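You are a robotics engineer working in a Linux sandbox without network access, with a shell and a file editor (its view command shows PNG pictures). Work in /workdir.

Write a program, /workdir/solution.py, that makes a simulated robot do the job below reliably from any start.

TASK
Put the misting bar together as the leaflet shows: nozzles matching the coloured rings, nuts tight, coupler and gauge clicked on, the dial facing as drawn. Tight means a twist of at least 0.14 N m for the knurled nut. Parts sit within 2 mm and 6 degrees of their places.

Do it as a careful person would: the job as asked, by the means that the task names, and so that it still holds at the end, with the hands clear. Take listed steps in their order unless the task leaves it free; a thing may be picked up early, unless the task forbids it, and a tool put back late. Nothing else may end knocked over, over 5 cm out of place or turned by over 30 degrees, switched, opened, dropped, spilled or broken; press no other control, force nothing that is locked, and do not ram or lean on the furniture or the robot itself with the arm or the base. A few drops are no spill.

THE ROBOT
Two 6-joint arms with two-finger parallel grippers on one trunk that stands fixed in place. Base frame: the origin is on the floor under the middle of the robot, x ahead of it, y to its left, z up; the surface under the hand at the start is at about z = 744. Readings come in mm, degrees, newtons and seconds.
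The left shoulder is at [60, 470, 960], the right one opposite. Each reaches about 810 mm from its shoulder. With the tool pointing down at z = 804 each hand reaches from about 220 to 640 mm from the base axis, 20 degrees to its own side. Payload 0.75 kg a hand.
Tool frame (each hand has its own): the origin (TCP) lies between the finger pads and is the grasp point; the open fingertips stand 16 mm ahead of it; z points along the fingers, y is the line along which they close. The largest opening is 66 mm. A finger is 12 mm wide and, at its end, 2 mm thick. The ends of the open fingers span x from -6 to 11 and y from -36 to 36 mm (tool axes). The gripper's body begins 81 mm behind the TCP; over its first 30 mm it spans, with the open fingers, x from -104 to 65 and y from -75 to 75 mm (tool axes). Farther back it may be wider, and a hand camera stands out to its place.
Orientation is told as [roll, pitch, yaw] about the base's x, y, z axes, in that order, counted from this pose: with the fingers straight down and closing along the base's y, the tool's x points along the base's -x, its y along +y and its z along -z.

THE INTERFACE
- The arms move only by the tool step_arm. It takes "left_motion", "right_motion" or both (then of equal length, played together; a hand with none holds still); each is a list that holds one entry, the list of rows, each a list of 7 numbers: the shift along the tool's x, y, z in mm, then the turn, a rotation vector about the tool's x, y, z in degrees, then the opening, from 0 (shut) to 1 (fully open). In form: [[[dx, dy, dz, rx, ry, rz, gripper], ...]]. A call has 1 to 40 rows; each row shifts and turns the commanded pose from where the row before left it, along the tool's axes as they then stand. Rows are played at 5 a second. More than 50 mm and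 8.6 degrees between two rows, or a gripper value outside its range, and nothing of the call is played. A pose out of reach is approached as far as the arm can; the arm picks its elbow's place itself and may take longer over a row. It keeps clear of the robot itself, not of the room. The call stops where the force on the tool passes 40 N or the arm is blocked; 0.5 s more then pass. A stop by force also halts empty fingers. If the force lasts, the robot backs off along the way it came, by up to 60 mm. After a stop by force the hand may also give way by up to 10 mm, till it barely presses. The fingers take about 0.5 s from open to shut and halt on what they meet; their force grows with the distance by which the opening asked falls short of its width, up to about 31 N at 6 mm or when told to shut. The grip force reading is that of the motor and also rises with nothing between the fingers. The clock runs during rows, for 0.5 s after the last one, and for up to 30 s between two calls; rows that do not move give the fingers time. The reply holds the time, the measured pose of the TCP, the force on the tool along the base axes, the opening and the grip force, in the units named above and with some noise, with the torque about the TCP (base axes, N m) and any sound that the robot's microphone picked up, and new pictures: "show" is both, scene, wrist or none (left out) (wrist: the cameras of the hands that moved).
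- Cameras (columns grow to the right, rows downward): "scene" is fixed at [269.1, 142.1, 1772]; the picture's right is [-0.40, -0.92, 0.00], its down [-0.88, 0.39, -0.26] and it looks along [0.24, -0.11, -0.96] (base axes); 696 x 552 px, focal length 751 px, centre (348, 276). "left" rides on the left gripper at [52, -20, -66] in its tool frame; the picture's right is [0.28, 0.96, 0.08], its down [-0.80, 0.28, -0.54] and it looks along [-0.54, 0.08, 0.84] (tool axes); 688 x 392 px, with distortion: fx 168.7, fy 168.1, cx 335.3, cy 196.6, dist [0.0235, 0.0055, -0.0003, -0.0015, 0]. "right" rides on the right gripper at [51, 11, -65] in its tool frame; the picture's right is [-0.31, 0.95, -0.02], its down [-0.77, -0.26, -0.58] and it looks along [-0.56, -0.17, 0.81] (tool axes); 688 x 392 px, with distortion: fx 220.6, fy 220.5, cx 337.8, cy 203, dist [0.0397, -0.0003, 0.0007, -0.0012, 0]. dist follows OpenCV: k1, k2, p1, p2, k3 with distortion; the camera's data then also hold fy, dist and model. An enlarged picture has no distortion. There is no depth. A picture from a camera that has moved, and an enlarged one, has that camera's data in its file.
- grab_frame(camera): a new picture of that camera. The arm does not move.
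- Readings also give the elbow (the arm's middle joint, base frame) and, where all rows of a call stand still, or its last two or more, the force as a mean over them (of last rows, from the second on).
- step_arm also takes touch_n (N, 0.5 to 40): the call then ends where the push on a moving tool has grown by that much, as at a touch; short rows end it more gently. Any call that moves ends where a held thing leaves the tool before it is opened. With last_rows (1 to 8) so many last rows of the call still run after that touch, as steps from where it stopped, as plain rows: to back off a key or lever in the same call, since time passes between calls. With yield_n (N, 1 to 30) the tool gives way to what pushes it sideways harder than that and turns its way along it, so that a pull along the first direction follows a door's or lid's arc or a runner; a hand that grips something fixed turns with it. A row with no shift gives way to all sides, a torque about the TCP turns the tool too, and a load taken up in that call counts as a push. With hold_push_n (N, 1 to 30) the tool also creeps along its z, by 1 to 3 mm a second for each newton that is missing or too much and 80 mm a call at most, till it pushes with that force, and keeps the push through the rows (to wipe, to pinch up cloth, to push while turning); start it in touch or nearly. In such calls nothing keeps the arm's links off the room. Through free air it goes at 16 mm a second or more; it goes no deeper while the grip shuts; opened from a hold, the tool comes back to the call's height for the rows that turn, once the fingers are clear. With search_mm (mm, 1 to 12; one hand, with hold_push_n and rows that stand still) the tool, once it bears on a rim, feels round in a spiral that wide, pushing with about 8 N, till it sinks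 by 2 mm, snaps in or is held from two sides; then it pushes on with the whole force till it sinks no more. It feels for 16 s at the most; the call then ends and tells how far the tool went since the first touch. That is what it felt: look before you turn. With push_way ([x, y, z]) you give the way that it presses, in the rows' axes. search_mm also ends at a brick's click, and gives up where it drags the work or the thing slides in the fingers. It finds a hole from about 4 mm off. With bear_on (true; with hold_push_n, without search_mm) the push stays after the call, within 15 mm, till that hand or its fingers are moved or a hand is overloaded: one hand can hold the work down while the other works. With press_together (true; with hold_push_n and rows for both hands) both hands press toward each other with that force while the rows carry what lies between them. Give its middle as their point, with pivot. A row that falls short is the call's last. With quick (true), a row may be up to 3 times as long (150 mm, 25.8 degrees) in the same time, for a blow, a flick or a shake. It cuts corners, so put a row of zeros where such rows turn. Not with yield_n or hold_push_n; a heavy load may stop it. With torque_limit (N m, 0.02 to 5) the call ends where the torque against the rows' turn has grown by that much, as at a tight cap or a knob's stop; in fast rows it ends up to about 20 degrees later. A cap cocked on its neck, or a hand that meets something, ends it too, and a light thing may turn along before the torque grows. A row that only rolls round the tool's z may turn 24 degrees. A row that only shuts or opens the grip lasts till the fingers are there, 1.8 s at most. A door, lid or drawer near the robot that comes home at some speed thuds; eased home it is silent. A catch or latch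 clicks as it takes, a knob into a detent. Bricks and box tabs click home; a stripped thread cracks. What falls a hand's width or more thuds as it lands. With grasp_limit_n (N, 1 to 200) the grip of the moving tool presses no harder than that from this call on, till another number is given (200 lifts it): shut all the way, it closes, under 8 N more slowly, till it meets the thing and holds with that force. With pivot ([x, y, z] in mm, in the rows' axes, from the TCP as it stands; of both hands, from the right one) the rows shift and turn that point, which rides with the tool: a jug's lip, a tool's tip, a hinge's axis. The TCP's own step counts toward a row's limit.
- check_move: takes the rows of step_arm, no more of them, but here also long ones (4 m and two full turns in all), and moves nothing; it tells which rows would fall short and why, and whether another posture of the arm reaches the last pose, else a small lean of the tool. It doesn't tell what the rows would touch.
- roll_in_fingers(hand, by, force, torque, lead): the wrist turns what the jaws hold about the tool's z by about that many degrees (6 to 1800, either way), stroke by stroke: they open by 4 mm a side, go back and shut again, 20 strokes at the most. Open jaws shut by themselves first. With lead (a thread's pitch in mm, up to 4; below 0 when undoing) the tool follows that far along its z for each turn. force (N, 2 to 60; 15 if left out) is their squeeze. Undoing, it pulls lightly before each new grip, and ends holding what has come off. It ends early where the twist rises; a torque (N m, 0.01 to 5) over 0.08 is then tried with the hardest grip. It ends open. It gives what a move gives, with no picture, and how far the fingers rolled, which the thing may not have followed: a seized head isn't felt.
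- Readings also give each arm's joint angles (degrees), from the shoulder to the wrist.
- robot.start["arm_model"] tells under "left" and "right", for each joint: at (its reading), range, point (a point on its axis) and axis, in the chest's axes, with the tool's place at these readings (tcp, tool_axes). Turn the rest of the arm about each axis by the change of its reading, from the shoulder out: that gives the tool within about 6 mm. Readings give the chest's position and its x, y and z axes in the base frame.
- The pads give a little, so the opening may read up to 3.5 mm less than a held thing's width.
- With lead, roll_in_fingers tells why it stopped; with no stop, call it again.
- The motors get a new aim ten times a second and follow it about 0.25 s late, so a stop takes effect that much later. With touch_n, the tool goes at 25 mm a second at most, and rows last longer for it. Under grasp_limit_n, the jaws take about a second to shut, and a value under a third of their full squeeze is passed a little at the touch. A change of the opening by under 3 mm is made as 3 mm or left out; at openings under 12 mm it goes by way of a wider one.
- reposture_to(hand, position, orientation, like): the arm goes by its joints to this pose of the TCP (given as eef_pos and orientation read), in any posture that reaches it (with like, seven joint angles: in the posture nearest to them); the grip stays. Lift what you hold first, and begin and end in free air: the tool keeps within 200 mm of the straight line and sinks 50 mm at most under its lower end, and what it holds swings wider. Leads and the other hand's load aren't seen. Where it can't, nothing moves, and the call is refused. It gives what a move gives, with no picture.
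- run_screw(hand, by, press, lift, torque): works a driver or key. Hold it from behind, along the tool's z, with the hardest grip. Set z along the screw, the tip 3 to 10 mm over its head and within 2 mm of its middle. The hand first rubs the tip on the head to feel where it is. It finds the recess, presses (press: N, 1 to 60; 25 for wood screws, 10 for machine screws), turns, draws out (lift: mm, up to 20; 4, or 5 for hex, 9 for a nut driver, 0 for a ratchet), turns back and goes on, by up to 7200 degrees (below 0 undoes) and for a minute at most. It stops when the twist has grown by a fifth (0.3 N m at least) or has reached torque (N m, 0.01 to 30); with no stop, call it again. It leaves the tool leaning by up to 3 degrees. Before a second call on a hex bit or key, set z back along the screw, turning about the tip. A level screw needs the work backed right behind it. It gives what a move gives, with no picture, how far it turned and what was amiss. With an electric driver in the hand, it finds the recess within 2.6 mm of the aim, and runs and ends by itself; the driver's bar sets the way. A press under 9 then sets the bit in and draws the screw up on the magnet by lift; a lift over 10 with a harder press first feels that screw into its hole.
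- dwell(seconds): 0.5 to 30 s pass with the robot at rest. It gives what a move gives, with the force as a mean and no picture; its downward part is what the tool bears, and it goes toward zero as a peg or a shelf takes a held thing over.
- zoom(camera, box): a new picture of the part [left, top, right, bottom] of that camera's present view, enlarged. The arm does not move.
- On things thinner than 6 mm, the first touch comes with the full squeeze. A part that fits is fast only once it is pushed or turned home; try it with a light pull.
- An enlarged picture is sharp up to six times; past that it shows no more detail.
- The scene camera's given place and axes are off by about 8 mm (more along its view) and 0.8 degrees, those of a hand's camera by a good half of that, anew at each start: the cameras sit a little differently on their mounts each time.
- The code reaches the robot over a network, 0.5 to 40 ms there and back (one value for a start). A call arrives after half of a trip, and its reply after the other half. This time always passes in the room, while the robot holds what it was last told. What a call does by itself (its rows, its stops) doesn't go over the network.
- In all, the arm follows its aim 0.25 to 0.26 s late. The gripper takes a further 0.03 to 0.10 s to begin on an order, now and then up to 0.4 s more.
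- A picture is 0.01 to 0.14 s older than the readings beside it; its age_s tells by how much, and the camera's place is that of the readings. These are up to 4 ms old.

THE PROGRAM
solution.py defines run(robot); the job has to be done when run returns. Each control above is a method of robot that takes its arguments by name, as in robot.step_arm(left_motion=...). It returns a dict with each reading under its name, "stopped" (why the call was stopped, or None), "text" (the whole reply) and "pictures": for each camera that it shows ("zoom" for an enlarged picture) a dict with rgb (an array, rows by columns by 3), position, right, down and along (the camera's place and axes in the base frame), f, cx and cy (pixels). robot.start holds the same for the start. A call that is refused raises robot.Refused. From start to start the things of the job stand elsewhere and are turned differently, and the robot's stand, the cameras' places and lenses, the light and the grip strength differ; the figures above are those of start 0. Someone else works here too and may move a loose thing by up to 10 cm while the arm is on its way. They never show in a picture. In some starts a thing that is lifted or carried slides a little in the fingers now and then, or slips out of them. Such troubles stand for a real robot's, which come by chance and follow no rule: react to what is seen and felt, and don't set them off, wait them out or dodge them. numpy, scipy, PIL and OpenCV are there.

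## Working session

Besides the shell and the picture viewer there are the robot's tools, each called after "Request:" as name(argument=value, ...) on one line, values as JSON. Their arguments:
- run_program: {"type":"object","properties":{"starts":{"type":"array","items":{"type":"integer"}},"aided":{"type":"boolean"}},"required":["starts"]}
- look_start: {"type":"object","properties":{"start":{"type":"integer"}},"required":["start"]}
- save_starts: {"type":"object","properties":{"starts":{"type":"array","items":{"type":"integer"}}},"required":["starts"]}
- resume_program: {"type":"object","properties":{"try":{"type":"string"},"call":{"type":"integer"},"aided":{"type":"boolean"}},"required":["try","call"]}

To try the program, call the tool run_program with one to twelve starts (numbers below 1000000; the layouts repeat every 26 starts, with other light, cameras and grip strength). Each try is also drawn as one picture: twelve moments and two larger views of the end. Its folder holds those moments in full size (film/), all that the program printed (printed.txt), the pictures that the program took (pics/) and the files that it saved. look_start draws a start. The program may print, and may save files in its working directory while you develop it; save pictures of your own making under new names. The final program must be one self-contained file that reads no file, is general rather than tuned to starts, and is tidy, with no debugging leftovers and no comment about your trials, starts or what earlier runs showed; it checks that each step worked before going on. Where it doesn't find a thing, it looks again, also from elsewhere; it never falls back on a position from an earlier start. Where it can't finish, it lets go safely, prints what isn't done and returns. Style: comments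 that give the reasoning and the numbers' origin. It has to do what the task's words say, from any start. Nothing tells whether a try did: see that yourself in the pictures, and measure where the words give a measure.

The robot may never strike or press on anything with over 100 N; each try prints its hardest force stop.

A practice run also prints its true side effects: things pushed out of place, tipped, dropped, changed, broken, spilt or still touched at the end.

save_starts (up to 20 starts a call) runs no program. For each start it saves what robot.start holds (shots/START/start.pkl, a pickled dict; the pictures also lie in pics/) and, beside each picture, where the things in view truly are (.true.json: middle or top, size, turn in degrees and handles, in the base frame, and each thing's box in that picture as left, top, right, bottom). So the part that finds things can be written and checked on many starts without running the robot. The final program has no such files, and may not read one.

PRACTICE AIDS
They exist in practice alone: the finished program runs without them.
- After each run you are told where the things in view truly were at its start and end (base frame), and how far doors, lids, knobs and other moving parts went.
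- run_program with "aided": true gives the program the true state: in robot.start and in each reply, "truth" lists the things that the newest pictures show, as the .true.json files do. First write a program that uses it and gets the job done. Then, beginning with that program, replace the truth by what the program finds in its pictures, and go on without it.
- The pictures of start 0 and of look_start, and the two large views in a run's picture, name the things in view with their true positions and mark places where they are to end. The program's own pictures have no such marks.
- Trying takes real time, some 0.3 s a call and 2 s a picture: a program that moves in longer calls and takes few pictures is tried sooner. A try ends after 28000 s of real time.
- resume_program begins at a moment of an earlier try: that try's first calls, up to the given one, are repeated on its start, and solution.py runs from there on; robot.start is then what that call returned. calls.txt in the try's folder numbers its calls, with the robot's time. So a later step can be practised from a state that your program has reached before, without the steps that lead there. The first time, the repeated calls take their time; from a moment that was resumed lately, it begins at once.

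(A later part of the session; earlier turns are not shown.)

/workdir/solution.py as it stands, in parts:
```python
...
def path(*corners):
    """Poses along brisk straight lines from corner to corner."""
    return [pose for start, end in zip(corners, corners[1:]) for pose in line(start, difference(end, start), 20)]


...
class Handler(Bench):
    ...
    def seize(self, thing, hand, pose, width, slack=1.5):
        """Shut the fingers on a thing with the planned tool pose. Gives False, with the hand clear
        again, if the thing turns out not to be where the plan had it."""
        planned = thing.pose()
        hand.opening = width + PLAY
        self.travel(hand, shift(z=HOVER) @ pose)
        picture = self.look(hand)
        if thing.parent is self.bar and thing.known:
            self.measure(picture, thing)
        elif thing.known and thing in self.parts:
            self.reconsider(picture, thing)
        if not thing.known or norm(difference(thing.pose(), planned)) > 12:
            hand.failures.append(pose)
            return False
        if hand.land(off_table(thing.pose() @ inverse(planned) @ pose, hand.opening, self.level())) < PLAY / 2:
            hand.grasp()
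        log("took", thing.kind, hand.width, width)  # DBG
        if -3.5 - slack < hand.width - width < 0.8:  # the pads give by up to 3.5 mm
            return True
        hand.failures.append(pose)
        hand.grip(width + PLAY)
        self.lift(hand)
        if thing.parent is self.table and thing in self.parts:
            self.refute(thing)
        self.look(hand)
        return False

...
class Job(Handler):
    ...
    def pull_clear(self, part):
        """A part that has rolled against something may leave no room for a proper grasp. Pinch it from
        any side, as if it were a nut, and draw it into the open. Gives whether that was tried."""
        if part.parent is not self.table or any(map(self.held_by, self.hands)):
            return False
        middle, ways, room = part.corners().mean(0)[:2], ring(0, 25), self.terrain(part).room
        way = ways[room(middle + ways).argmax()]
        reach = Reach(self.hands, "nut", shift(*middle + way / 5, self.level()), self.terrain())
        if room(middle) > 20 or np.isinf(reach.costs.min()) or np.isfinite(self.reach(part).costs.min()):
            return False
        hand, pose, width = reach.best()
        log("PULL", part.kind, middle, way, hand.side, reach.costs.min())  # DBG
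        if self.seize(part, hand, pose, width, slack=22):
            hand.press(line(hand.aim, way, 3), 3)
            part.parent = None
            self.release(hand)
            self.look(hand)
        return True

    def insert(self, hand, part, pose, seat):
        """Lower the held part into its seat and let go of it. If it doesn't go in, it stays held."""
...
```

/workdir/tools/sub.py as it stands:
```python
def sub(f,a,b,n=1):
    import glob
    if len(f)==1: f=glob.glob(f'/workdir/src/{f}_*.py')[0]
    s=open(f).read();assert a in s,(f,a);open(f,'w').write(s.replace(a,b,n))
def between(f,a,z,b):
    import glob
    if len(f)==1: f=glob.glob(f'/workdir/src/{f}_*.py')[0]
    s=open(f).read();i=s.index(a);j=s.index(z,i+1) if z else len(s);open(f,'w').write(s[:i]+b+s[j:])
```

```bash
cd /workdir && python3 - <<'E'
import sys;sys.path.insert(0,'tools')
from sub import *
sub('i','''        again, if the thing turns out not to be where the plan had it."""''','''        again, if the thing isn't where the plan had it, or is narrower by more than `slack`."""''')
sub('j','''        if self.seize(part, hand, pose, width, slack=22):
''','''        if self.seize(part, hand, pose, width, slack=22):  # a strainer's mesh is so much thinner
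''')
E
python3 tools/build.py --final && python3 tools/lint.py; wc -l solution.py; grep -n "DBG\|log(\|open(\|print(" solution.py; sed -n '/^# -.*$/,$p' src/c_belief.py | head -100; cat src/e_arm.py
```

```text
undefined z top
undefined colour top
undefined name top
undefined rgb top
2076 lines
2076 solution.py
333:    return np.log(np.asarray(rgb, np.float32) + 10) @ axes.T
2071:        print(f"Stopped: {trouble}.")
2076:    print(f"Not done: {', '.join(undone)}." if undone else "The misting bar is assembled.")
# ----------------------------------------------------------------------------------------------
# Belief. The arms read several degrees wrong and the cameras sit some millimetres off, so one
# Kalman filter holds these errors together with the places of all things. A picture that shows
# two things then fixes one against the other, however poorly the camera itself is known.
# ----------------------------------------------------------------------------------------------


class Belief:
    """Mean and covariance of all uncertain quantities."""

    def __init__(self):
        self.mean = np.zeros(0)
        self.cov = np.zeros((0, 0))

    def add(self, spread):
        slot = np.arange(len(spread)) + len(self.mean)
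        self.mean = np.pad(self.mean, (0, len(spread)))
        self.cov = np.pad(self.cov, (0, len(spread)))
        self.blur(slot, spread)
        return slot

    def blur(self, slot, spread):
        self.cov[slot, slot] += np.square(spread)

    def fade(self, slot, spread, keep=0.0):
        """Forget all but the share keep of what is known about these quantities."""
        self.mean[slot] *= keep
        self.cov[slot] *= keep
        self.cov[:, slot] *= keep
        self.blur(slot, np.multiply(spread, np.sqrt(1 - keep ** 2)))

    def tie(self, slot, rates):
        """Let these quantities also vary with the others, at the given rates."""
        self.cov[slot] += rates @ self.cov
        self.cov[:, slot] += self.cov @ rates.T


class Node:
    """A frame that rides on a parent frame, with six uncertain offsets from its nominal place."""

    def __init__(self, belief, parent, place, spread):
        self.belief, self.parent, self.place = belief, parent, place
        self.slot = belief.add(spread)

    def parent_pose(self):
        return self.parent.pose() if self.parent else np.eye(4)

    def local(self):
        return nudged(self.place, self.belief.mean[self.slot])

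    def pose(self):
        return self.parent_pose() @ self.local()

    def attach(self, parent, place, spread):
        self.parent, self.place = parent, place
        self.belief.fade(self.slot, spread)

    def blur(self, spread, pivot=None):
        """Allow for a shift, and for a turn about the frame's origin or a point of its parent."""
        rates = np.diag(np.array(spread, float))
        if pivot is not None:
            rates[:3, 3:] = np.cross(rates[3:, 3:] * RAD, self.local()[:3, 3] - pivot).T
        self.belief.cov[np.ix_(self.slot, self.slot)] += rates @ rates.T

    def jacobian(self):
        """How the frame moves with each quantity: speed at the base origin, then turn rate."""
        rates = self.parent.jacobian() if self.parent else np.zeros((6, len(self.belief.mean)))
        outer = self.parent_pose()
        axes, origin = outer[:3, :3], apply(outer, self.local()[:3, 3])
        rates[:3, self.slot[:3]] += axes
        rates[:, self.slot[3:]] += np.r_[np.cross(origin, axes.T).T, axes] * RAD
        return rates


class Thing(Node):
    """A thing rides on the table, a hand or the bar; it has no parent while its place is unknown."""

    def __init__(self, belief, kind, parent=None, spread=(0,) * 6):
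        super().__init__(belief, parent, np.eye(4), spread)
        self.kind = kind

    @property
    def known(self):
        return self.parent.known if isinstance(self.parent, Thing) else self.parent is not None

    @property
    def pieces(self):
        return fingers_shape(self.parent.width) if self.kind == "fingers" else SHAPES[self.kind]

    def corners(self):
        return apply(self.pose(), np.concatenate([piece.corners for piece in self.pieces]))
# ----------------------------------------------------------------------------------------------
# Arms. Link sizes and joint ranges are those of robot.start["arm_model"]. Joints, from the trunk
# out: waist, shoulder, elbow, forearm roll, wrist, tool roll.
# ----------------------------------------------------------------------------------------------

UPPER_ARM = np.array([59.55, 0, 300])
FOREARM, HAND = 300.0, 199.8
ELBOW_STRAIGHT = np.arctan2(UPPER_ARM[0], UPPER_ARM[2]) / RAD
DOWN = spin("y", 180)  # the tool at orientation [0, 0, 0]
OPEN = 66.0
PAD = np.array([3, 0, 10.7])  # middle of the largest circle in a fingertip's face


def links(joints):
    """Frames of the six joints and of the tool, from the shoulder."""
    q = np.moveaxis(np.asarray(joints, float), -1, 0)
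    steps = [spin("z", q[0]), spin("y", q[1]), shift(*UPPER_ARM) @ spin("y", q[2] - 90),
             shift(FOREARM) @ spin("x", q[3]), spin("y", q[4]), spin("x", q[5]),
             shift(HAND) @ spin("y", 90)]
    return list(itertools.accumulate(steps, np.matmul))


def solve(poses):
    """Joints for tool poses given from the shoulder, with the elbow up and the wrist bent down.
    Beyond reach the arm comes out almost straight."""
    wrist = poses[..., :3, 3] - HAND * poses[..., :3, 2]
    upper = norm(UPPER_ARM)
    span = np.clip(norm(wrist, axis=-1), 50, upper + FOREARM - 3)
    lift = np.arccos(np.clip((upper ** 2 + span ** 2 - FOREARM ** 2) / (2 * upper * span), -1, 1))
    bend = np.arccos(np.clip((span ** 2 - upper ** 2 - FOREARM ** 2) / (2 * upper * FOREARM), -1, 1))
    waist = heading(wrist)
    shoulder = (np.arctan2(norm(wrist[..., :2], axis=-1), wrist[..., 2]) - lift) / RAD - ELBOW_STRAIGHT
    elbow = bend / RAD + ELBOW_STRAIGHT
    rest = spin("y", 90 - shoulder - elbow) @ spin("z", -waist) @ poses @ spin("y", -90)
    return np.stack([waist, shoulder, elbow, np.arctan2(rest[..., 1, 0], -rest[..., 2, 0]) / RAD,
                     np.arccos(np.clip(rest[..., 0, 0], -1, 1)) / RAD,
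                     np.arctan2(rest[..., 0, 1], rest[..., 0, 2]) / RAD], -1)


def joint_axes(frames):
    """Direction of each joint's axis, and a point on it."""
    return (np.array([f[:3, k] for f, k in zip(frames, (2, 1, 1, 0, 1, 0))]),
            np.array([f[:3, 3] for f in frames[:6]]))


def gravity_torques(joints):
    """Rough load on each joint in N m, from guessed link masses; only its trend matters."""
    frames = links(joints)
    axes, points = joint_axes(frames)
    masses = [(1, 0.8, UPPER_ARM / 2), (2, 0.7, (150, 0, 0)), (4, 0.3, (60, 0, 0)), (5, 0.5, (100, 0, 20))]
    torques = np.zeros(6)
    for link, kg, centre in masses:
        levers = apply(frames[link], centre) - points[:link + 1]
        torques[:link + 1] += (np.cross(levers, -9.8e-3 * kg * UP) * axes[:link + 1]).sum(1)
    return torques


class Arm(Node):
    """One arm. As a node it is the tool's true pose; `joints` is what the motors read."""

    # What the joint offsets leave unexplained of the tool's pose; it changes with the posture.
    SLACK = (0.5, 0.5, 0.5, 0.15, 0.15, 0.15)

    def __init__(self, belief, side, start):
        self.side = side
        shoulder = np.add(start["chest position"], start["arm_model"][side]["point"][1])
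        self.base = shift(*shoulder.round())
        super().__init__(belief, Node(belief, None, self.base, (4, 4, 4, 0.3, 0.3, 0)), None, self.SLACK)
        self.offsets = belief.add((1.2, 0.9, 0.9, 2.8, 1.8, 3))
        self.sag = belief.add((0, 0.1, 0.15, 1, 1, 0))  # degrees per N m
        self.fingers = Thing(belief, "fingers", self, (0.2, 0.1, 0.2, 0.1, 0.1, 0.1))
        self.body = Thing(belief, "gripper", self)
        self.joints = None
        self.read(start)
        # The task gives a hand camera's errors as a good half of 8 mm and 0.8 degrees.
        self.camera = Camera(self.belief, side, self, start, self.reading, (4.5, 4.5, 4.5, 0.5, 0.5, 0.5))

    def read(self, reply):
        def value(name):
            return np.array(reply[f"{self.side}_{name}"], float)

        roll, pitch, yaw = value("orientation")
        self.reading = shift(*value("eef_pos")) @ spin("z", yaw) @ spin("y", pitch) @ spin("x", roll) @ DOWN
        before, self.joints = self.joints, solve(inverse(self.base) @ self.reading)
        self.load = gravity_torques(self.joints)
        if before is not None:
            self.belief.fade(self.slot, self.SLACK, np.exp(-norm(self.joints - before) / 60))
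        self.angles = value("joint angles")
        self.width, self.force, self.torque = float(value("gripper_width")), value("wrist_force"), value("torque")

    def errors(self, load):
        return self.belief.mean[self.offsets] + self.belief.mean[self.sag] * load

    def local(self):
        return nudged(links(self.joints + self.errors(self.load))[-1], self.belief.mean[self.slot])

    def jacobian(self):
        rates = super().jacobian()
        axes, points = joint_axes(self.parent.pose() @ links(self.joints + self.errors(self.load)))
        per_joint = np.r_[np.cross(points, axes).T, axes.T] * RAD
        rates[:, self.offsets] += per_joint
        rates[:, self.sag] += per_joint * self.load
        return rates

    def reading_for(self, pose):
        """The reading at which the tool truly has this pose."""
        joints = solve(nudged(inverse(self.parent.pose()) @ pose, -self.belief.mean[self.slot]))
        return self.base @ links(joints - self.errors(gravity_torques(joints - self.belief.mean[self.offsets])))[-1]


class Camera(Node):
    def __init__(self, belief, name, parent, start, carrier, spread):
        data = start["pictures"][name]
        axes = Rotation.from_matrix(np.array([data["right"], data["down"], data["along"]]).T).as_matrix()
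        super().__init__(belief, parent, inverse(carrier) @ frame(axes, data["position"]), spread)
        self.name, self.lens = name, data
```

Request:
run_program(starts=[2066,2067,2068,2069,2070,2071,2072,2073,2074,2075,2076,2077])

```text
start 2066: the program ran to its end; ended at 2144 s after 1087 calls; force stops 0; side effects: none; picture: runs/077_start2066/film.png
truly, at the start (base frame, mm): misting bar middle [544.0, 101.0, 782.0], turned -83.0 degrees; strainer middle [467.0, 43.0, 768.0], turned 28.0 degrees; red nozzle middle [401.0, 21.0, 759.0], turned 4.0 degrees; strainer middle [537.0, 340.0, 768.0], turned -93.0 degrees; yellow nozzle middle [367.0, 170.0, 759.0], turned -85.0 degrees; strainer middle [532.0, 442.0, 768.0], turned 111.0 degrees; green nozzle middle [592.0, -217.0, 759.0], turned 140.0 degrees; strainer middle [451.0, -15.0, 768.0], turned 159.0 degrees; green nozzle middle [531.0, -200.0, 759.0], turned -164.0 degrees; strainer middle [369.0, 124.0, 768.0], turned 149.0 degrees; yellow nozzle middle [483.0, -302.0, 759.0], turned 89.0 degrees; knurled nut middle [335.0, -343.0, 760.0], turned -72.0 degrees; knurled nut middle [356.0, -11.0, 760.0], turned -121.0 degrees; knurled nut middle [681.0, -203.0, 760.0], turned 72.0 degrees; knurled nut middle [703.0, -144.0, 760.0], turned 94.0 degrees; knurled nut middle [306.0, -193.0, 760.0], turned -9.0 degrees
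truly, at the end (base frame, mm): misting bar middle [542.0, 106.0, 782.0], turned -87.0 degrees; red nozzle middle [535.0, 225.0, 832.0], turned -8.0 degrees; yellow nozzle middle [539.0, 166.0, 832.0], turned -120.0 degrees; green nozzle middle [542.0, 106.0, 832.0], turned 120.0 degrees; green nozzle middle [546.0, 46.0, 832.0], turned -125.0 degrees; yellow nozzle middle [550.0, -14.0, 832.0], turned 54.0 degrees; knurled nut middle [542.0, 106.0, 818.0], turned 68.0 degrees; knurled nut middle [539.0, 166.0, 818.0], turned -93.0 degrees; knurled nut middle [549.0, -14.0, 818.0], turned 78.0 degrees; knurled nut middle [546.0, 46.0, 818.0], turned 68.0 degrees; knurled nut middle [536.0, 226.0, 818.0], turned -15.0 degrees; hose coupler middle [532.0, 294.0, 819.0], turned 84.0 degrees; pressure gauge middle [553.0, -81.0, 830.0], turned -86.0 degrees; strainer holder middle [432.0, 219.0, 760.0], turned -89.0 degrees
The misting bar is assembled.

start 2067: the program ran to its end; ended at 2219 s after 1107 calls; force stops 0; side effects: none; picture: runs/077_start2067/film.png
truly, at the start (base frame, mm): misting bar middle [526.0, -26.0, 768.0], turned -100.0 degrees; strainer middle [626.0, 264.0, 754.0], turned -86.0 degrees; red nozzle middle [286.0, -380.0, 745.0], turned 55.0 degrees; strainer middle [315.0, -62.0, 754.0], turned 23.0 degrees; yellow nozzle middle [295.0, 76.0, 745.0], turned -55.0 degrees; strainer middle [298.0, -6.0, 754.0], turned 44.0 degrees; green nozzle middle [408.0, 324.0, 745.0], turned 76.0 degrees; strainer middle [360.0, -34.0, 754.0], turned -32.0 degrees; green nozzle middle [382.0, -90.0, 745.0], turned 103.0 degrees; strainer middle [383.0, -159.0, 754.0], turned 21.0 degrees; yellow nozzle middle [324.0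, 127.0, 745.0], turned -124.0 degrees; knurled nut middle [371.0, 13.0, 746.0], turned 67.0 degrees; knurled nut middle [443.0, 273.0, 746.0], turned -96.0 degrees; knurled nut middle [528.0, -404.0, 746.0], turned 95.0 degrees; knurled nut middle [471.0, -434.0, 746.0], turned 121.0 degrees; knurled nut middle [510.0, -294.0, 746.0], turned 47.0 degrees
truly, at the end (base frame, mm): misting bar middle [521.0, -30.0, 768.0], turned -106.0 degrees; red nozzle middle [554.0, 85.0, 818.0], turned -166.0 degrees; yellow nozzle middle [487.0, -145.0, 818.0], turned -172.0 degrees; green nozzle middle [520.0, -30.0, 818.0], turned -21.0 degrees; green nozzle middle [503.0, -87.0, 818.0], turned 129.0 degrees; yellow nozzle middle [537.0, 27.0, 818.0], turned -168.0 degrees; knurled nut middle [555.0, 85.0, 805.0], turned 160.0 degrees; knurled nut middle [538.0, 27.0, 805.0], turned 161.0 degrees; knurled nut middle [504.0, -88.0, 805.0], turned 168.0 degrees; knurled nut middle [487.0, -145.0, 805.0], turned 22.0 degrees; knurled nut middle [521.0, -30.0, 805.0], turned 46.0 degrees; hose coupler middle [574.0, 150.0, 805.0], turned 68.0 degrees; pressure gauge middle [468.0, -211.0, 816.0], turned -107.0 degrees
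The misting bar is assembled.

start 2068: the program ran to its end; ended at 1982 s after 931 calls; force stops 0; side effects: none; picture: runs/077_start2068/film.png
truly, at the start (base frame, mm): misting bar middle [479.0, -33.0, 767.0], turned -72.0 degrees; strainer middle [317.0, -149.0, 753.0], turned 35.0 degrees; red nozzle middle [315.0, -45.0, 744.0], turned -10.0 degrees; strainer middle [524.0, 342.0, 753.0], turned 19.0 degrees; yellow nozzle middle [589.0, 131.0, 744.0], turned 120.0 degrees; strainer middle [269.0, 132.0, 753.0], turned 71.0 degrees; green nozzle middle [321.0, -3.0, 744.0], turned 85.0 degrees; strainer middle [246.0, 312.0, 753.0], turned -134.0 degrees; green nozzle middle [362.0, -20.0, 744.0], turned -135.0 degrees; strainer middle [242.0, 216.0, 753.0], turned 39.0 degrees; yellow nozzle middle [431.0, -303.0, 744.0], turned 73.0 degrees; knurled nut middle [312.0, -264.0, 745.0], turned -10.0 degrees; knurled nut middle [375.0, -235.0, 745.0], turned 142.0 degrees; knurled nut middle [483.0, -363.0, 745.0], turned -126.0 degrees; knurled nut middle [378.0, -120.0, 745.0], turned -124.0 degrees; knurled nut middle [610.0, -114.0, 745.0], turned 112.0 degrees
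truly, at the end (base frame, mm): misting bar middle [476.0, -43.0, 767.0], turned -78.0 degrees; red nozzle middle [451.0, 74.0, 817.0], turned -54.0 degrees; yellow nozzle middle [463.0, 16.0, 817.0], turned 70.0 degrees; green nozzle middle [487.0, -101.0, 817.0], turned 66.0 degrees; green nozzle middle [475.0, -43.0, 817.0], turned -96.0 degrees; yellow nozzle middle [500.0, -160.0, 817.0], turned -102.0 degrees; knurled nut middle [500.0, -160.0, 803.0], turned 156.0 degrees; knurled nut middle [476.0, -43.0, 803.0], turned 155.0 degrees; knurled nut middle [488.0, -101.0, 803.0], turned -63.0 degrees; knurled nut middle [464.0, 16.0, 803.0], turned -47.0 degrees; knurled nut middle [452.0, 75.0, 803.0], turned 105.0 degrees; hose coupler middle [438.0, 141.0, 804.0], turned 51.0 degrees; pressure gauge middle [514.0, -227.0, 815.0], turned -78.0 degrees
The misting bar is assembled.

start 2069: the program ran to its end; ended at 2054 s after 1006 calls; force stops 0; side effects: none; picture: runs/077_start2069/film.png
truly, at the start (base frame, mm): misting bar middle [585.0, 147.0, 773.0], turned 94.0 degrees; strainer middle [557.0, 388.0, 760.0], turned -86.0 degrees; red nozzle middle [365.0, 428.0, 751.0], turned -33.0 degrees; strainer middle [362.0, 338.0, 760.0], turned 74.0 degrees; yellow nozzle middle [408.0, -232.0, 751.0], turned 31.0 degrees; strainer middle [422.0, 111.0, 760.0], turned 78.0 degrees; green nozzle middle [327.0, 185.0, 751.0], turned -125.0 degrees; strainer middle [490.0, 280.0, 760.0], turned -98.0 degrees; green nozzle middle [478.0, 88.0, 751.0], turned 23.0 degrees; strainer middle [418.0, 30.0, 760.0], turned 156.0 degrees; yellow nozzle middle [437.0, -89.0, 751.0], turned 48.0 degrees; knurled nut middle [361.0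, 22.0, 752.0], turned 55.0 degrees; knurled nut middle [581.0, -156.0, 752.0], turned 178.0 degrees; knurled nut middle [453.0, -152.0, 752.0], turned -177.0 degrees; knurled nut middle [381.0, 124.0, 752.0], turned 24.0 degrees; knurled nut middle [294.0, 48.0, 752.0], turned 138.0 degrees
truly, at the end (base frame, mm): misting bar middle [523.0, 188.0, 773.0], turned 94.0 degrees; red nozzle middle [530.0, 68.0, 824.0], turned -147.0 degrees; yellow nozzle middle [515.0, 307.0, 824.0], turned 148.0 degrees; green nozzle middle [522.0, 188.0, 824.0], turned -167.0 degrees; green nozzle middle [519.0, 248.0, 824.0], turned -10.0 degrees; yellow nozzle middle [526.0, 128.0, 824.0], turned 55.0 degrees; knurled nut middle [515.0, 308.0, 810.0], turned -85.0 degrees; knurled nut middle [531.0, 68.0, 810.0], turned 161.0 degrees; knurled nut middle [527.0, 128.0, 810.0], turned -114.0 degrees; knurled nut middle [519.0, 248.0, 810.0], turned -29.0 degrees; knurled nut middle [523.0, 188.0, 810.0], turned 90.0 degrees; hose coupler middle [535.0, 1.0, 810.0], turned -173.0 degrees; pressure gauge middle [511.0, 376.0, 822.0], turned 93.0 degrees; strainer holder middle [439.0, 272.0, 751.0], turned -92.0 degrees
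The misting bar is assembled.

start 2070: the program ran to its end; ended at 2287 s after 1128 calls; force stops 0; side effects: none; picture: runs/077_start2070/film.png
truly, at the start (base frame, mm): misting bar middle [521.0, 53.0, 781.0], turned -89.0 degrees; strainer middle [602.0, 152.0, 767.0], turned -100.0 degrees; red nozzle middle [437.0, -167.0, 758.0], turned 133.0 degrees; strainer middle [485.0, 329.0, 767.0], turned 2.0 degrees; yellow nozzle middle [481.0, -288.0, 758.0], turned -59.0 degrees; strainer middle [402.0, -24.0, 767.0], turned 64.0 degrees; green nozzle middle [366.0, -6.0, 758.0], turned 5.0 degrees; strainer middle [338.0, -118.0, 767.0], turned -75.0 degrees; green nozzle middle [608.0, -158.0, 758.0], turned -139.0 degrees; strainer middle [661.0, -37.0, 767.0], turned 6.0 degrees; yellow nozzle middle [311.0, 4.0, 758.0], turned 129.0 degrees; knurled nut middle [371.0, -250.0, 760.0], turned 98.0 degrees; knurled nut middle [306.0, -328.0, 760.0], turned -93.0 degrees; knurled nut middle [431.0, 194.0, 760.0], turned 75.0 degrees; knurled nut middle [595.0, -350.0, 760.0], turned 98.0 degrees; knurled nut middle [374.0, -80.0, 760.0], turned -95.0 degrees
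truly, at the end (base frame, mm): misting bar middle [522.0, 51.0, 781.0], turned -92.0 degrees; red nozzle middle [527.0, 171.0, 831.0], turned -62.0 degrees; yellow nozzle middle [518.0, -68.0, 831.0], turned -21.0 degrees; green nozzle middle [521.0, 51.0, 831.0], turned -39.0 degrees; green nozzle middle [520.0, -8.0, 831.0], turned -164.0 degrees; yellow nozzle middle [524.0, 111.0, 831.0], turned 91.0 degrees; knurled nut middle [520.0, -9.0, 818.0], turned 66.0 degrees; knurled nut middle [517.0, -69.0, 818.0], turned 166.0 degrees; knurled nut middle [527.0, 171.0, 818.0], turned -13.0 degrees; knurled nut middle [522.0, 51.0, 818.0], turned 97.0 degrees; knurled nut middle [525.0, 111.0, 818.0], turned -123.0 degrees; hose coupler middle [530.0, 239.0, 818.0], turned 61.0 degrees; pressure gauge middle [514.0, -136.0, 829.0], turned -92.0 degrees; strainer holder middle [378.0, 167.0, 759.0], turned -88.0 degrees
The misting bar is assembled.

start 2071: the program ran to its end; ended at 2001 s after 975 calls; force stops 0; side effects: none; picture: runs/077_start2071/film.png
truly, at the start (base frame, mm): misting bar middle [518.0, 97.0, 777.0], turned -92.0 degrees; strainer middle [326.0, 223.0, 764.0], turned -50.0 degrees; red nozzle middle [281.0, -226.0, 755.0], turned 20.0 degrees; strainer middle [389.0, 101.0, 764.0], turned 142.0 degrees; yellow nozzle middle [400.0, 11.0, 755.0], turned 8.0 degrees; strainer middle [291.0, 7.0, 764.0], turned -20.0 degrees; green nozzle middle [551.0, -236.0, 755.0], turned 54.0 degrees; strainer middle [262.0, 345.0, 764.0], turned -125.0 degrees; green nozzle middle [310.0, -50.0, 755.0], turned 40.0 degrees; strainer middle [591.0, 132.0, 764.0], turned -11.0 degrees; yellow nozzle middle [285.0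, 175.0, 755.0], turned -51.0 degrees; knurled nut middle [575.0, -118.0, 756.0], turned -76.0 degrees; knurled nut middle [432.0, -80.0, 756.0], turned -113.0 degrees; knurled nut middle [598.0, 284.0, 756.0], turned -58.0 degrees; knurled nut middle [456.0, -328.0, 756.0], turned 122.0 degrees; knurled nut middle [463.0, -214.0, 756.0], turned -10.0 degrees
truly, at the end (base frame, mm): misting bar middle [517.0, 92.0, 777.0], turned -93.0 degrees; red nozzle middle [523.0, 211.0, 828.0], turned 10.0 degrees; yellow nozzle middle [512.0, -28.0, 828.0], turned 57.0 degrees; green nozzle middle [514.0, 32.0, 828.0], turned 33.0 degrees; green nozzle middle [517.0, 92.0, 828.0], turned 111.0 degrees; yellow nozzle middle [520.0, 151.0, 828.0], turned 155.0 degrees; knurled nut middle [517.0, 92.0, 814.0], turned -103.0 degrees; knurled nut middle [520.0, 152.0, 814.0], turned -140.0 degrees; knurled nut middle [523.0, 212.0, 814.0], turned 14.0 degrees; knurled nut middle [511.0, -28.0, 814.0], turned 104.0 degrees; knurled nut middle [514.0, 32.0, 814.0], turned -7.0 degrees; hose coupler middle [527.0, 280.0, 814.0], turned 70.0 degrees; pressure gauge middle [508.0, -96.0, 826.0], turned -93.0 degrees; strainer holder middle [377.0, 233.0, 755.0], turned -88.0 degrees
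The misting bar is assembled.

start 2072: the program ran to its end; ended at 2046 s after 959 calls; force stops 0; side effects: none; picture: runs/077_start2072/film.png
truly, at the start (base frame, mm): misting bar middle [526.0, 38.0, 779.0], turned -94.0 degrees; strainer middle [265.0, 154.0, 766.0], turned 170.0 degrees; red nozzle middle [325.0, 53.0, 757.0], turned 124.0 degrees; strainer middle [396.0, 370.0, 766.0], turned -113.0 degrees; yellow nozzle middle [345.0, -70.0, 757.0], turned 159.0 degrees; strainer middle [435.0, 81.0, 766.0], turned -166.0 degrees; green nozzle middle [316.0, -131.0, 757.0], turned 70.0 degrees; strainer middle [420.0, 21.0, 766.0], turned 10.0 degrees; green nozzle middle [568.0, -269.0, 757.0], turned -29.0 degrees; strainer middle [353.0, -33.0, 766.0], turned 165.0 degrees; yellow nozzle middle [488.0, -258.0, 757.0], turned -159.0 degrees; knurled nut middle [440.0, -99.0, 758.0], turned 29.0 degrees; knurled nut middle [457.0, 292.0, 758.0], turned -2.0 degrees; knurled nut middle [605.0, 34.0, 758.0], turned -124.0 degrees; knurled nut middle [598.0, -101.0, 758.0], turned -168.0 degrees; knurled nut middle [409.0, -328.0, 758.0], turned -72.0 degrees
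truly, at the end (base frame, mm): misting bar middle [472.0, 43.0, 779.0], turned -95.0 degrees; red nozzle middle [482.0, 162.0, 830.0], turned 27.0 degrees; yellow nozzle middle [477.0, 103.0, 830.0], turned 177.0 degrees; green nozzle middle [471.0, 43.0, 830.0], turned 72.0 degrees; green nozzle middle [466.0, -16.0, 830.0], turned 8.0 degrees; yellow nozzle middle [461.0, -75.0, 830.0], turned -131.0 degrees; knurled nut middle [477.0, 103.0, 816.0], turned -15.0 degrees; knurled nut middle [482.0, 163.0, 816.0], turned -79.0 degrees; knurled nut middle [472.0, 43.0, 816.0], turned -157.0 degrees; knurled nut middle [466.0, -16.0, 816.0], turned -158.0 degrees; knurled nut middle [461.0, -76.0, 816.0], turned -87.0 degrees; hose coupler middle [488.0, 231.0, 816.0], turned 180.0 degrees; pressure gauge middle [455.0, -144.0, 828.0], turned -96.0 degrees
The misting bar is assembled.

start 2073: the program ran to its end; ended at 2221 s after 1118 calls; force stops 1, the hardest at 40 N; side effects: none; picture: runs/077_start2073/film.png
truly, at the start (base frame, mm): misting bar middle [544.0, 29.0, 772.0], turned -101.0 degrees; strainer middle [287.0, 278.0, 759.0], turned 127.0 degrees; red nozzle middle [313.0, 118.0, 750.0], turned 109.0 degrees; strainer middle [373.0, -76.0, 759.0], turned -31.0 degrees; yellow nozzle middle [298.0, 176.0, 750.0], turned -128.0 degrees; strainer middle [414.0, -88.0, 759.0], turned -159.0 degrees; green nozzle middle [316.0, -136.0, 750.0], turned 45.0 degrees; strainer middle [341.0, 140.0, 759.0], turned 107.0 degrees; green nozzle middle [450.0, -295.0, 750.0], turned 6.0 degrees; strainer middle [520.0, 250.0, 759.0], turned 103.0 degrees; yellow nozzle middle [355.0, -236.0, 750.0], turned -148.0 degrees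; knurled nut middle [432.0, 24.0, 751.0], turned -90.0 degrees; knurled nut middle [639.0, -299.0, 751.0], turned -73.0 degrees; knurled nut middle [380.0, -158.0, 751.0], turned 39.0 degrees; knurled nut middle [307.0, -221.0, 751.0], turned 1.0 degrees; knurled nut middle [440.0, -216.0, 751.0], turned 78.0 degrees
truly, at the end (base frame, mm): misting bar middle [542.0, 24.0, 772.0], turned -108.0 degrees; red nozzle middle [578.0, 138.0, 823.0], turned 32.0 degrees; yellow nozzle middle [559.0, 81.0, 823.0], turned -174.0 degrees; green nozzle middle [541.0, 24.0, 823.0], turned 71.0 degrees; green nozzle middle [523.0, -33.0, 823.0], turned -19.0 degrees; yellow nozzle middle [505.0, -90.0, 823.0], turned 116.0 degrees; knurled nut middle [578.0, 138.0, 809.0], turned -156.0 degrees; knurled nut middle [523.0, -33.0, 809.0], turned -18.0 degrees; knurled nut middle [560.0, 81.0, 809.0], turned 12.0 degrees; knurled nut middle [505.0, -90.0, 809.0], turned -41.0 degrees; knurled nut middle [542.0, 24.0, 809.0], turned 133.0 degrees; hose coupler middle [599.0, 203.0, 809.0], turned 86.0 degrees; pressure gauge middle [484.0, -155.0, 821.0], turned -108.0 degrees; strainer holder middle [409.0, 209.0, 750.0], turned -76.0 degrees
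The misting bar is assembled.

start 2074: the program ran to its end; ended at 2240 s after 1090 calls; force stops 0; side effects: none; picture: runs/077_start2074/film.png
truly, at the start (base frame, mm): misting bar middle [522.0, -7.0, 775.0], turned -82.0 degrees; strainer middle [417.0, -38.0, 762.0], turned 10.0 degrees; red nozzle middle [308.0, -6.0, 753.0], turned 89.0 degrees; strainer middle [246.0, 290.0, 762.0], turned -58.0 degrees; yellow nozzle middle [426.0, 53.0, 753.0], turned 63.0 degrees; strainer middle [662.0, 275.0, 762.0], turned -40.0 degrees; green nozzle middle [308.0, 47.0, 753.0], turned 72.0 degrees; strainer middle [531.0, 298.0, 762.0], turned 45.0 degrees; green nozzle middle [315.0, -65.0, 753.0], turned 16.0 degrees; strainer middle [272.0, 191.0, 762.0], turned -90.0 degrees; yellow nozzle middle [631.0, -50.0, 753.0], turned 11.0 degrees; knurled nut middle [383.0, -210.0, 754.0], turned -14.0 degrees; knurled nut middle [427.0, -402.0, 754.0], turned 108.0 degrees; knurled nut middle [300.0, -263.0, 754.0], turned 82.0 degrees; knurled nut middle [304.0, 124.0, 754.0], turned 29.0 degrees; knurled nut middle [406.0, -326.0, 754.0], turned -8.0 degrees
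truly, at the end (base frame, mm): misting bar middle [514.0, -11.0, 775.0], turned -84.0 degrees; red nozzle middle [501.0, 108.0, 826.0], turned 118.0 degrees; yellow nozzle middle [507.0, 48.0, 826.0], turned 11.0 degrees; green nozzle middle [520.0, -70.0, 826.0], turned -166.0 degrees; green nozzle middle [513.0, -11.0, 826.0], turned 47.0 degrees; yellow nozzle middle [527.0, -130.0, 826.0], turned -55.0 degrees; knurled nut middle [508.0, 49.0, 812.0], turned 51.0 degrees; knurled nut middle [514.0, -11.0, 812.0], turned 120.0 degrees; knurled nut middle [527.0, -130.0, 812.0], turned -17.0 degrees; knurled nut middle [501.0, 109.0, 812.0], turned -20.0 degrees; knurled nut middle [520.0, -70.0, 812.0], turned 3.0 degrees; hose coupler middle [494.0, 176.0, 812.0], turned 93.0 degrees; pressure gauge middle [534.0, -198.0, 824.0], turned -84.0 degrees
The misting bar is assembled.

start 2075: the program ran to its end; ended at 3259 s after 1306 calls; force stops 0; side effects: none; picture: runs/077_start2075/film.png
truly, at the start (base frame, mm): misting bar middle [533.0, 31.0, 772.0], turned -90.0 degrees; strainer middle [333.0, 232.0, 758.0], turned -135.0 degrees; red nozzle middle [371.0, -309.0, 749.0], turned -114.0 degrees; strainer middle [329.0, 119.0, 758.0], turned 13.0 degrees; yellow nozzle middle [382.0, -406.0, 749.0], turned 134.0 degrees; strainer middle [477.0, 323.0, 758.0], turned -11.0 degrees; green nozzle middle [341.0, 196.0, 749.0], turned -104.0 degrees; strainer middle [604.0, 79.0, 758.0], turned 85.0 degrees; green nozzle middle [385.0, -53.0, 749.0], turned -171.0 degrees; strainer middle [443.0, 326.0, 758.0], turned 154.0 degrees; yellow nozzle middle [614.0, -169.0, 749.0], turned 137.0 degrees; knurled nut middle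 [401.0, -361.0, 750.0], turned 54.0 degrees; knurled nut middle [444.0, 15.0, 750.0], turned -92.0 degrees; knurled nut middle [368.0, -269.0, 750.0], turned 13.0 degrees; knurled nut middle [329.0, -237.0, 750.0], turned -14.0 degrees; knurled nut middle [536.0, -233.0, 750.0], turned -32.0 degrees
truly, at the end (base frame, mm): misting bar middle [527.0, 32.0, 772.0], turned -90.0 degrees; red nozzle middle [527.0, 153.0, 822.0], turned 164.0 degrees; yellow nozzle middle [527.0, -87.0, 822.0], turned 27.0 degrees; green nozzle middle [527.0, 33.0, 822.0], turned 172.0 degrees; green nozzle middle [527.0, -28.0, 822.0], turned -150.0 degrees; strainer middle [528.0, 92.0, 800.0], turned 51.0 degrees; yellow nozzle middle [734.0, 330.0, 749.0], turned 38.0 degrees; knurled nut middle [527.0, -88.0, 814.0], turned 22.0 degrees; knurled nut middle [527.0, 152.0, 814.0], turned -123.0 degrees; knurled nut middle [527.0, 32.0, 814.0], turned -18.0 degrees; knurled nut middle [527.0, -28.0, 814.0], turned -64.0 degrees; knurled nut middle [735.0, 330.0, 750.0], turned 104.0 degrees; hose coupler middle [316.0, -158.0, 753.0], turned 175.0 degrees; pressure gauge middle [694.0, -306.0, 752.0], turned -78.0 degrees; strainer holder middle [408.0, 189.0, 750.0], turned -94.0 degrees
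Stopped: the nozzle step didn't succeed after many tries.
Not done: yellow nozzle at -60 mm is missing, nut at -120 mm is loose, nut at -60 mm is missing, nut at 0 mm is loose, nut at 60 mm is loose, nut at 120 mm is loose, coupler at -188 mm is missing, gauge at 188 mm is missing.

start 2076: the program ran to its end; ended at 1966 s after 945 calls; force stops 0; side effects: none; picture: runs/077_start2076/film.png
truly, at the start (base frame, mm): misting bar middle [486.0, 125.0, 779.0], turned -88.0 degrees; strainer middle [307.0, -83.0, 765.0], turned -31.0 degrees; red nozzle middle [403.0, -18.0, 756.0], turned -78.0 degrees; strainer middle [584.0, 98.0, 765.0], turned -97.0 degrees; yellow nozzle middle [343.0, -245.0, 756.0], turned -86.0 degrees; strainer middle [241.0, 282.0, 765.0], turned 61.0 degrees; green nozzle middle [342.0, 96.0, 756.0], turned -178.0 degrees; strainer middle [269.0, 103.0, 765.0], turned 102.0 degrees; green nozzle middle [440.0, -188.0, 756.0], turned -118.0 degrees; strainer middle [410.0, 174.0, 765.0], turned -44.0 degrees; yellow nozzle middle [281.0, 60.0, 756.0], turned 43.0 degrees; knurled nut middle [652.0, -297.0, 758.0], turned 12.0 degrees; knurled nut middle [405.0, -136.0, 758.0], turned -77.0 degrees; knurled nut middle [409.0, -299.0, 758.0], turned 122.0 degrees; knurled nut middle [419.0, -90.0, 758.0], turned -48.0 degrees; knurled nut middle [579.0, -166.0, 758.0], turned 153.0 degrees
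truly, at the end (base frame, mm): misting bar middle [474.0, 127.0, 779.0], turned -89.0 degrees; red nozzle middle [471.0, 247.0, 829.0], turned -98.0 degrees; yellow nozzle middle [476.0, 8.0, 829.0], turned -134.0 degrees; green nozzle middle [473.0, 127.0, 829.0], turned -1.0 degrees; green nozzle middle [474.0, 67.0, 829.0], turned -140.0 degrees; yellow nozzle middle [472.0, 187.0, 829.0], turned -49.0 degrees; knurled nut middle [476.0, 7.0, 816.0], turned 90.0 degrees; knurled nut middle [472.0, 247.0, 816.0], turned -101.0 degrees; knurled nut middle [473.0, 187.0, 816.0], turned 32.0 degrees; knurled nut middle [474.0, 127.0, 816.0], turned -68.0 degrees; knurled nut middle [475.0, 67.0, 816.0], turned -145.0 degrees; hose coupler middle [470.0, 315.0, 816.0], turned 97.0 degrees; pressure gauge middle [478.0, -61.0, 827.0], turned -88.0 degrees; strainer holder middle [330.0, 233.0, 757.0], turned -84.0 degrees
The misting bar is assembled.

start 2077: the program ran to its end; ended at 1992 s after 982 calls; force stops 0; side effects: none; picture: runs/077_start2077/film.png
truly, at the start (base frame, mm): misting bar middle [506.0, 93.0, 773.0], turned -89.0 degrees; strainer middle [662.0, 307.0, 760.0], turned 37.0 degrees; red nozzle middle [371.0, -171.0, 751.0], turned -24.0 degrees; strainer middle [337.0, 382.0, 760.0], turned -131.0 degrees; yellow nozzle middle [264.0, -95.0, 751.0], turned -53.0 degrees; strainer middle [423.0, 204.0, 760.0], turned -159.0 degrees; green nozzle middle [357.0, 109.0, 751.0], turned -26.0 degrees; strainer middle [587.0, 24.0, 760.0], turned 180.0 degrees; green nozzle middle [256.0, 328.0, 751.0], turned -50.0 degrees; strainer middle [411.0, 26.0, 760.0], turned -10.0 degrees; yellow nozzle middle [360.0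, -102.0, 751.0], turned 72.0 degrees; knurled nut middle [264.0, 127.0, 752.0], turned 107.0 degrees; knurled nut middle [385.0, -224.0, 752.0], turned 178.0 degrees; knurled nut middle [661.0, -233.0, 752.0], turned -171.0 degrees; knurled nut middle [306.0, -13.0, 752.0], turned 115.0 degrees; knurled nut middle [496.0, -211.0, 752.0], turned -22.0 degrees
truly, at the end (base frame, mm): misting bar middle [503.0, 93.0, 773.0], turned -91.0 degrees; red nozzle middle [506.0, 212.0, 824.0], turned -55.0 degrees; yellow nozzle middle [504.0, 153.0, 824.0], turned -17.0 degrees; green nozzle middle [503.0, 93.0, 824.0], turned -60.0 degrees; green nozzle middle [501.0, 33.0, 824.0], turned 57.0 degrees; yellow nozzle middle [500.0, -27.0, 824.0], turned 119.0 degrees; knurled nut middle [506.0, 213.0, 810.0], turned 66.0 degrees; knurled nut middle [502.0, 33.0, 810.0], turned -133.0 degrees; knurled nut middle [503.0, 93.0, 810.0], turned -161.0 degrees; knurled nut middle [505.0, 153.0, 810.0], turned 54.0 degrees; knurled nut middle [501.0, -27.0, 810.0], turned 52.0 degrees; hose coupler middle [507.0, 281.0, 810.0], turned 100.0 degrees; pressure gauge middle [499.0, -95.0, 822.0], turned -91.0 degrees; strainer holder middle [379.0, 275.0, 751.0], turned -106.0 degrees
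The misting bar is assembled.
```

```bash
cd /workdir && cp solution.py keep/final_077.py; ls runs/077_start2075 runs/077_start2075/film; ls runs/077_start2075/pics | wc -l; ls runs/077_start2075/pics | grep png | tail -3; grep -n -v "step_arm$\|grab_frame$\|zoom$" runs/077_start2075/calls.txt | head -20
```

```text
runs/077_start2075:
calls.txt
film
film.png
pics
printed.txt
solution.py

runs/077_start2075/film:
00_0s.png
01_170s.png
02_651s.png
03_1167s.png
04_1560s.png
05_1822s.png
06_2084s.png
07_2345s.png
08_2607s.png
09_2868s.png
10_3128s.png
11_3259s.png
1176
997_zoom.png
998_zoom.png
999_zoom.png
2:2 3.2 s reposture_to
3:3 3.9 s reposture_to
```

View /workdir/runs/077_start2075/film.png

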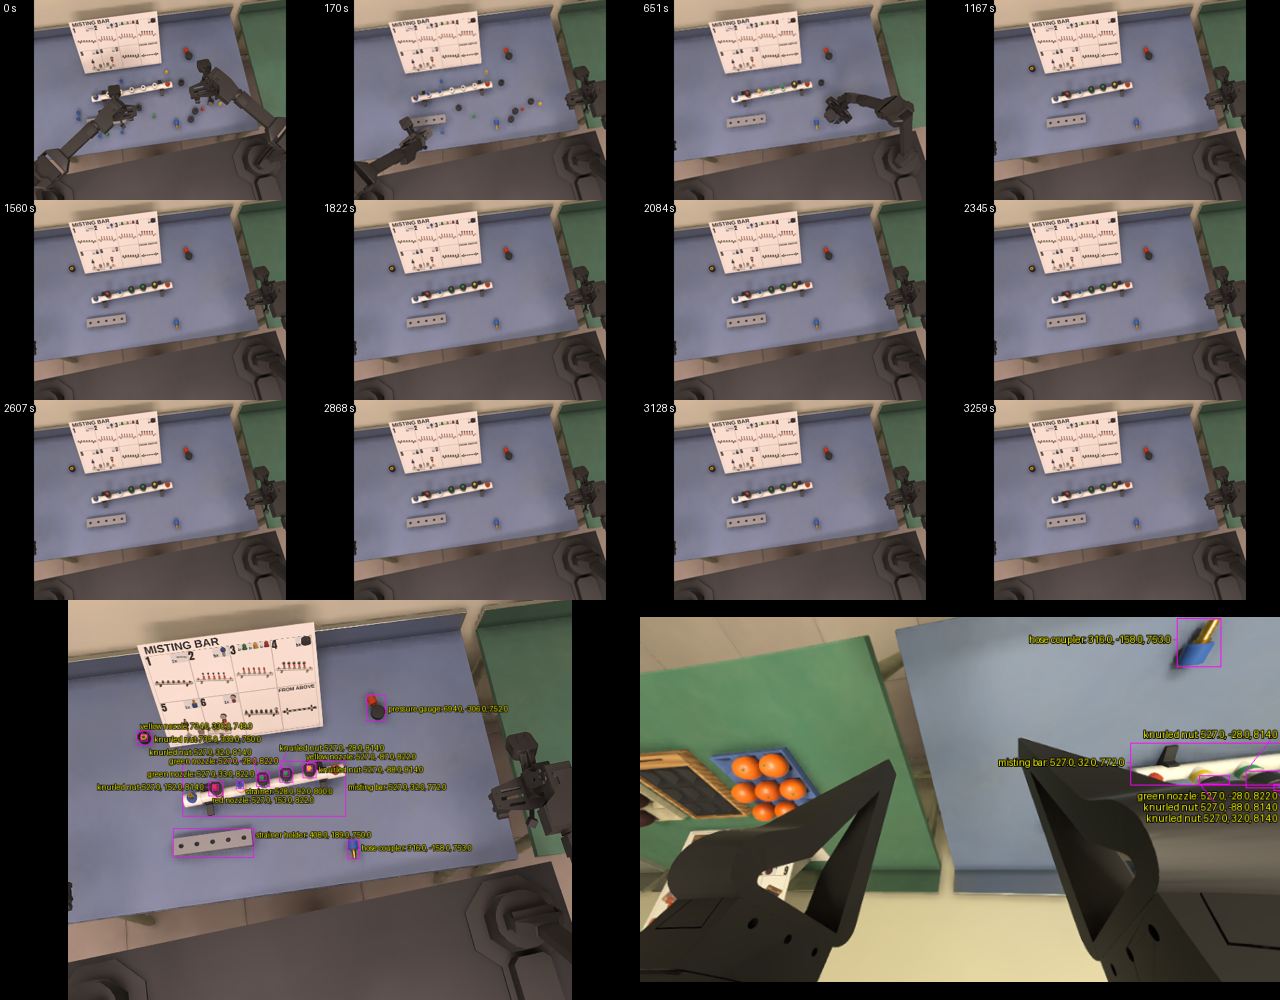

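```bash
cd /workdir && awk '$2>600 && $2<1300' runs/077_start2075/calls.txt | awk '{printf "%s:%s:%s ",$1,$2,substr($4,1,1)}' | cut -c1-4500; echo; ls runs/077_start2075/pics/*.png | sed 's/.*\///' | sort -n | awk -F_ '$1>380 && $1<520' | tr '\n' ' '
```

```text
326:600.1:s 327:600.1:g 328:601.9:s 329:602.9:s 330:603.6:s 331:605.4:s 332:606.7:s 333:607.6:s 334:608.3:s 335:610.3:s 336:611.2:s 337:613.1:s 338:618.3:s 339:618.3:g 340:621.5:s 341:621.6:g 342:622.0:z 343:623.1:s 344:623.8:s 345:624.5:s 346:626.5:s 347:628.4:s 348:630.3:s 349:632.2:s 350:634.2:s 351:636.1:s 352:638.0:s 353:639.1:s 354:640.2:s 355:642.4:s 356:642.4:g 357:642.8:z 358:648.2:s 359:648.2:g 360:650.1:s 361:651.0:s 362:651.7:s 363:653.6:s 364:654.5:s 365:656.5:s 366:662.1:s 367:662.1:g 368:662.5:z 369:663.4:s 370:664.1:s 371:666.1:s 372:668.0:s 373:669.9:s 374:671.8:s 375:674.0:s 376:675.9:s 377:677.8:s 378:679.7:s 379:681.2:s 380:682.4:s 381:684.5:s 382:684.5:g 383:684.9:z 384:690.0:s 385:690.0:g 386:691.6:s 387:692.6:s 388:693.3:s 389:695.7:s 390:696.6:s 391:698.6:s 392:704.4:s 393:704.4:g 394:704.7:z 395:705.9:s 396:706.6:s 397:707.3:s 398:709.2:s 399:711.1:s 400:713.1:s 401:715.2:s 402:717.2:s 403:719.1:s 404:721.0:s 405:722.2:s 406:724.5:s 407:724.5:g 408:724.8:z 409:729.7:s 410:729.7:g 411:731.3:s 412:732.2:s 413:733.0:s 414:734.7:s 415:735.6:s 416:737.7:s 417:743.5:s 418:743.5:g 419:743.8:z 420:744.8:s 421:746.7:s 422:748.6:s 423:750.5:s 424:752.4:s 425:754.4:s 426:756.3:s 427:758.4:s 428:760.4:s 429:761.5:s 430:763.9:s 431:763.9:g 432:772.1:s 433:772.1:g 434:772.4:z 435:772.6:z 436:772.6:z 437:772.8:z 438:772.9:z 439:773.0:z 440:778.9:s 441:778.9:g 442:785.5:s 443:793.7:s 444:793.7:g 445:802.6:s 446:808.3:s 447:808.3:g 448:815.3:s 449:823.1:s 450:823.1:g 451:828.4:s 452:828.4:g 453:835.2:s 454:843.4:s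 455:843.4:g 456:852.3:s 457:858.3:s 458:858.3:g 459:865.1:s 460:872.7:s 461:872.7:g 462:879.8:s 463:879.8:g 464:883.8:s 465:883.8:g 466:889.6:s 467:893.0:s 468:893.0:g 469:897.1:s 470:897.1:g 471:903.0:s 472:903.0:g 473:903.1:z 474:903.2:z 475:903.3:z 476:903.4:z 477:903.6:z 478:903.7:z 479:903.8:g 480:903.9:z 481:904.1:z 482:904.2:z 483:904.3:z 484:904.4:z 485:904.5:z 486:910.5:s 487:910.5:g 488:917.4:s 489:925.3:s 490:925.3:g 491:934.2:s 492:940.0:s 493:940.0:g 494:947.0:s 495:954.8:s 496:954.8:g 497:960.1:s 498:960.1:g 499:966.9:s 500:975.1:s 501:975.1:g 502:984.0:s 503:990.0:s 504:990.0:g 505:996.8:s 506:1004.4:s 507:1004.4:g 508:1011.4:s 509:1011.4:g 510:1015.4:s 511:1015.4:g 512:1021.3:s 513:1024.6:s 514:1024.7:g 515:1028.5:s 516:1028.5:g 517:1034.4:s 518:1034.4:g 519:1034.5:z 520:1034.6:z 521:1034.7:z 522:1034.8:z 523:1035.0:z 524:1035.1:z 525:1035.2:g 526:1035.3:z 527:1035.5:z 528:1035.5:z 529:1035.7:z 530:1035.8:z 531:1035.9:z 532:1041.8:s 533:1041.8:g 534:1048.7:s 535:1056.6:s 536:1056.6:g 537:1065.6:s 538:1071.3:s 539:1071.3:g 540:1078.3:s 541:1086.0:s 542:1086.1:g 543:1091.4:s 544:1091.4:g 545:1098.3:s 546:1106.4:s 547:1106.5:g 548:1115.4:s 549:1121.3:s 550:1121.3:g 551:1128.2:s 552:1135.8:s 553:1135.8:g 554:1142.8:s 555:1142.9:g 556:1146.8:s 557:1146.8:g 558:1152.6:s 559:1156.0:s 560:1156.0:g 561:1159.9:s 562:1159.9:g 563:1165.7:s 564:1165.7:g 565:1165.8:z 566:1166.0:z 567:1166.1:z 568:1166.2:z 569:1166.3:z 570:1166.5:z 571:1166.6:g 572:1166.7:z 573:1166.8:z 574:1167.0:z 575:1167.1:z 576:1167.2:z 577:1167.3:z 578:1173.2:s 579:1173.2:g 580:1180.0:s 581:1188.0:s 582:1188.0:g 583:1196.9:s 584:1202.7:s 585:1202.7:g 586:1209.6:s 587:1217.4:s 588:1217.4:g 589:1222.6:s 590:1222.6:g 591:1229.5:s 592:1237.4:s 593:1237.4:g 594:1246.3:s 595:1252.3:s 596:1252.3:g 597:1259.2:s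 598:1266.8:s 599:1266.8:g 600:1273.8:s 601:1273.8:g 602:1277.8:s 603:1277.8:g 604:1283.7:s 605:1287.0:s 606:1287.0:g 607:1290.9:s 608:1290.9:g 609:1296.7:s 610:1296.7:g 611:1296.9:z 612:1297.0:z 613:1297.1:z 614:1297.2:z 615:1297.3:z 616:1297.4:z 617:1297.5:g 618:1297.7:z 619:1297.8:z 620:1297.9:z 621:1298.0:z 622:1298.2:z 623:1298.3:z 

384_right.png 386_right.png 387_zoom.png 401_right.png 402_zoom.png 404_right.png 413_right.png 414_zoom.png 428_right.png 429_zoom.png 432_right.png 440_right.png 441_zoom.png 454_right.png 455_zoom.png 458_right.png 466_right.png 467_zoom.png 479_right.png 482_scene.png 483_zoom.png 484_zoom.png 485_zoom.png 486_zoom.png 487_zoom.png 488_zoom.png 490_left.png 493_right.png 496_left.png 500_right.png 502_right.png 505_left.png 509_right.png 512_left.png 514_left.png 516_left.png 519_right.png 
```

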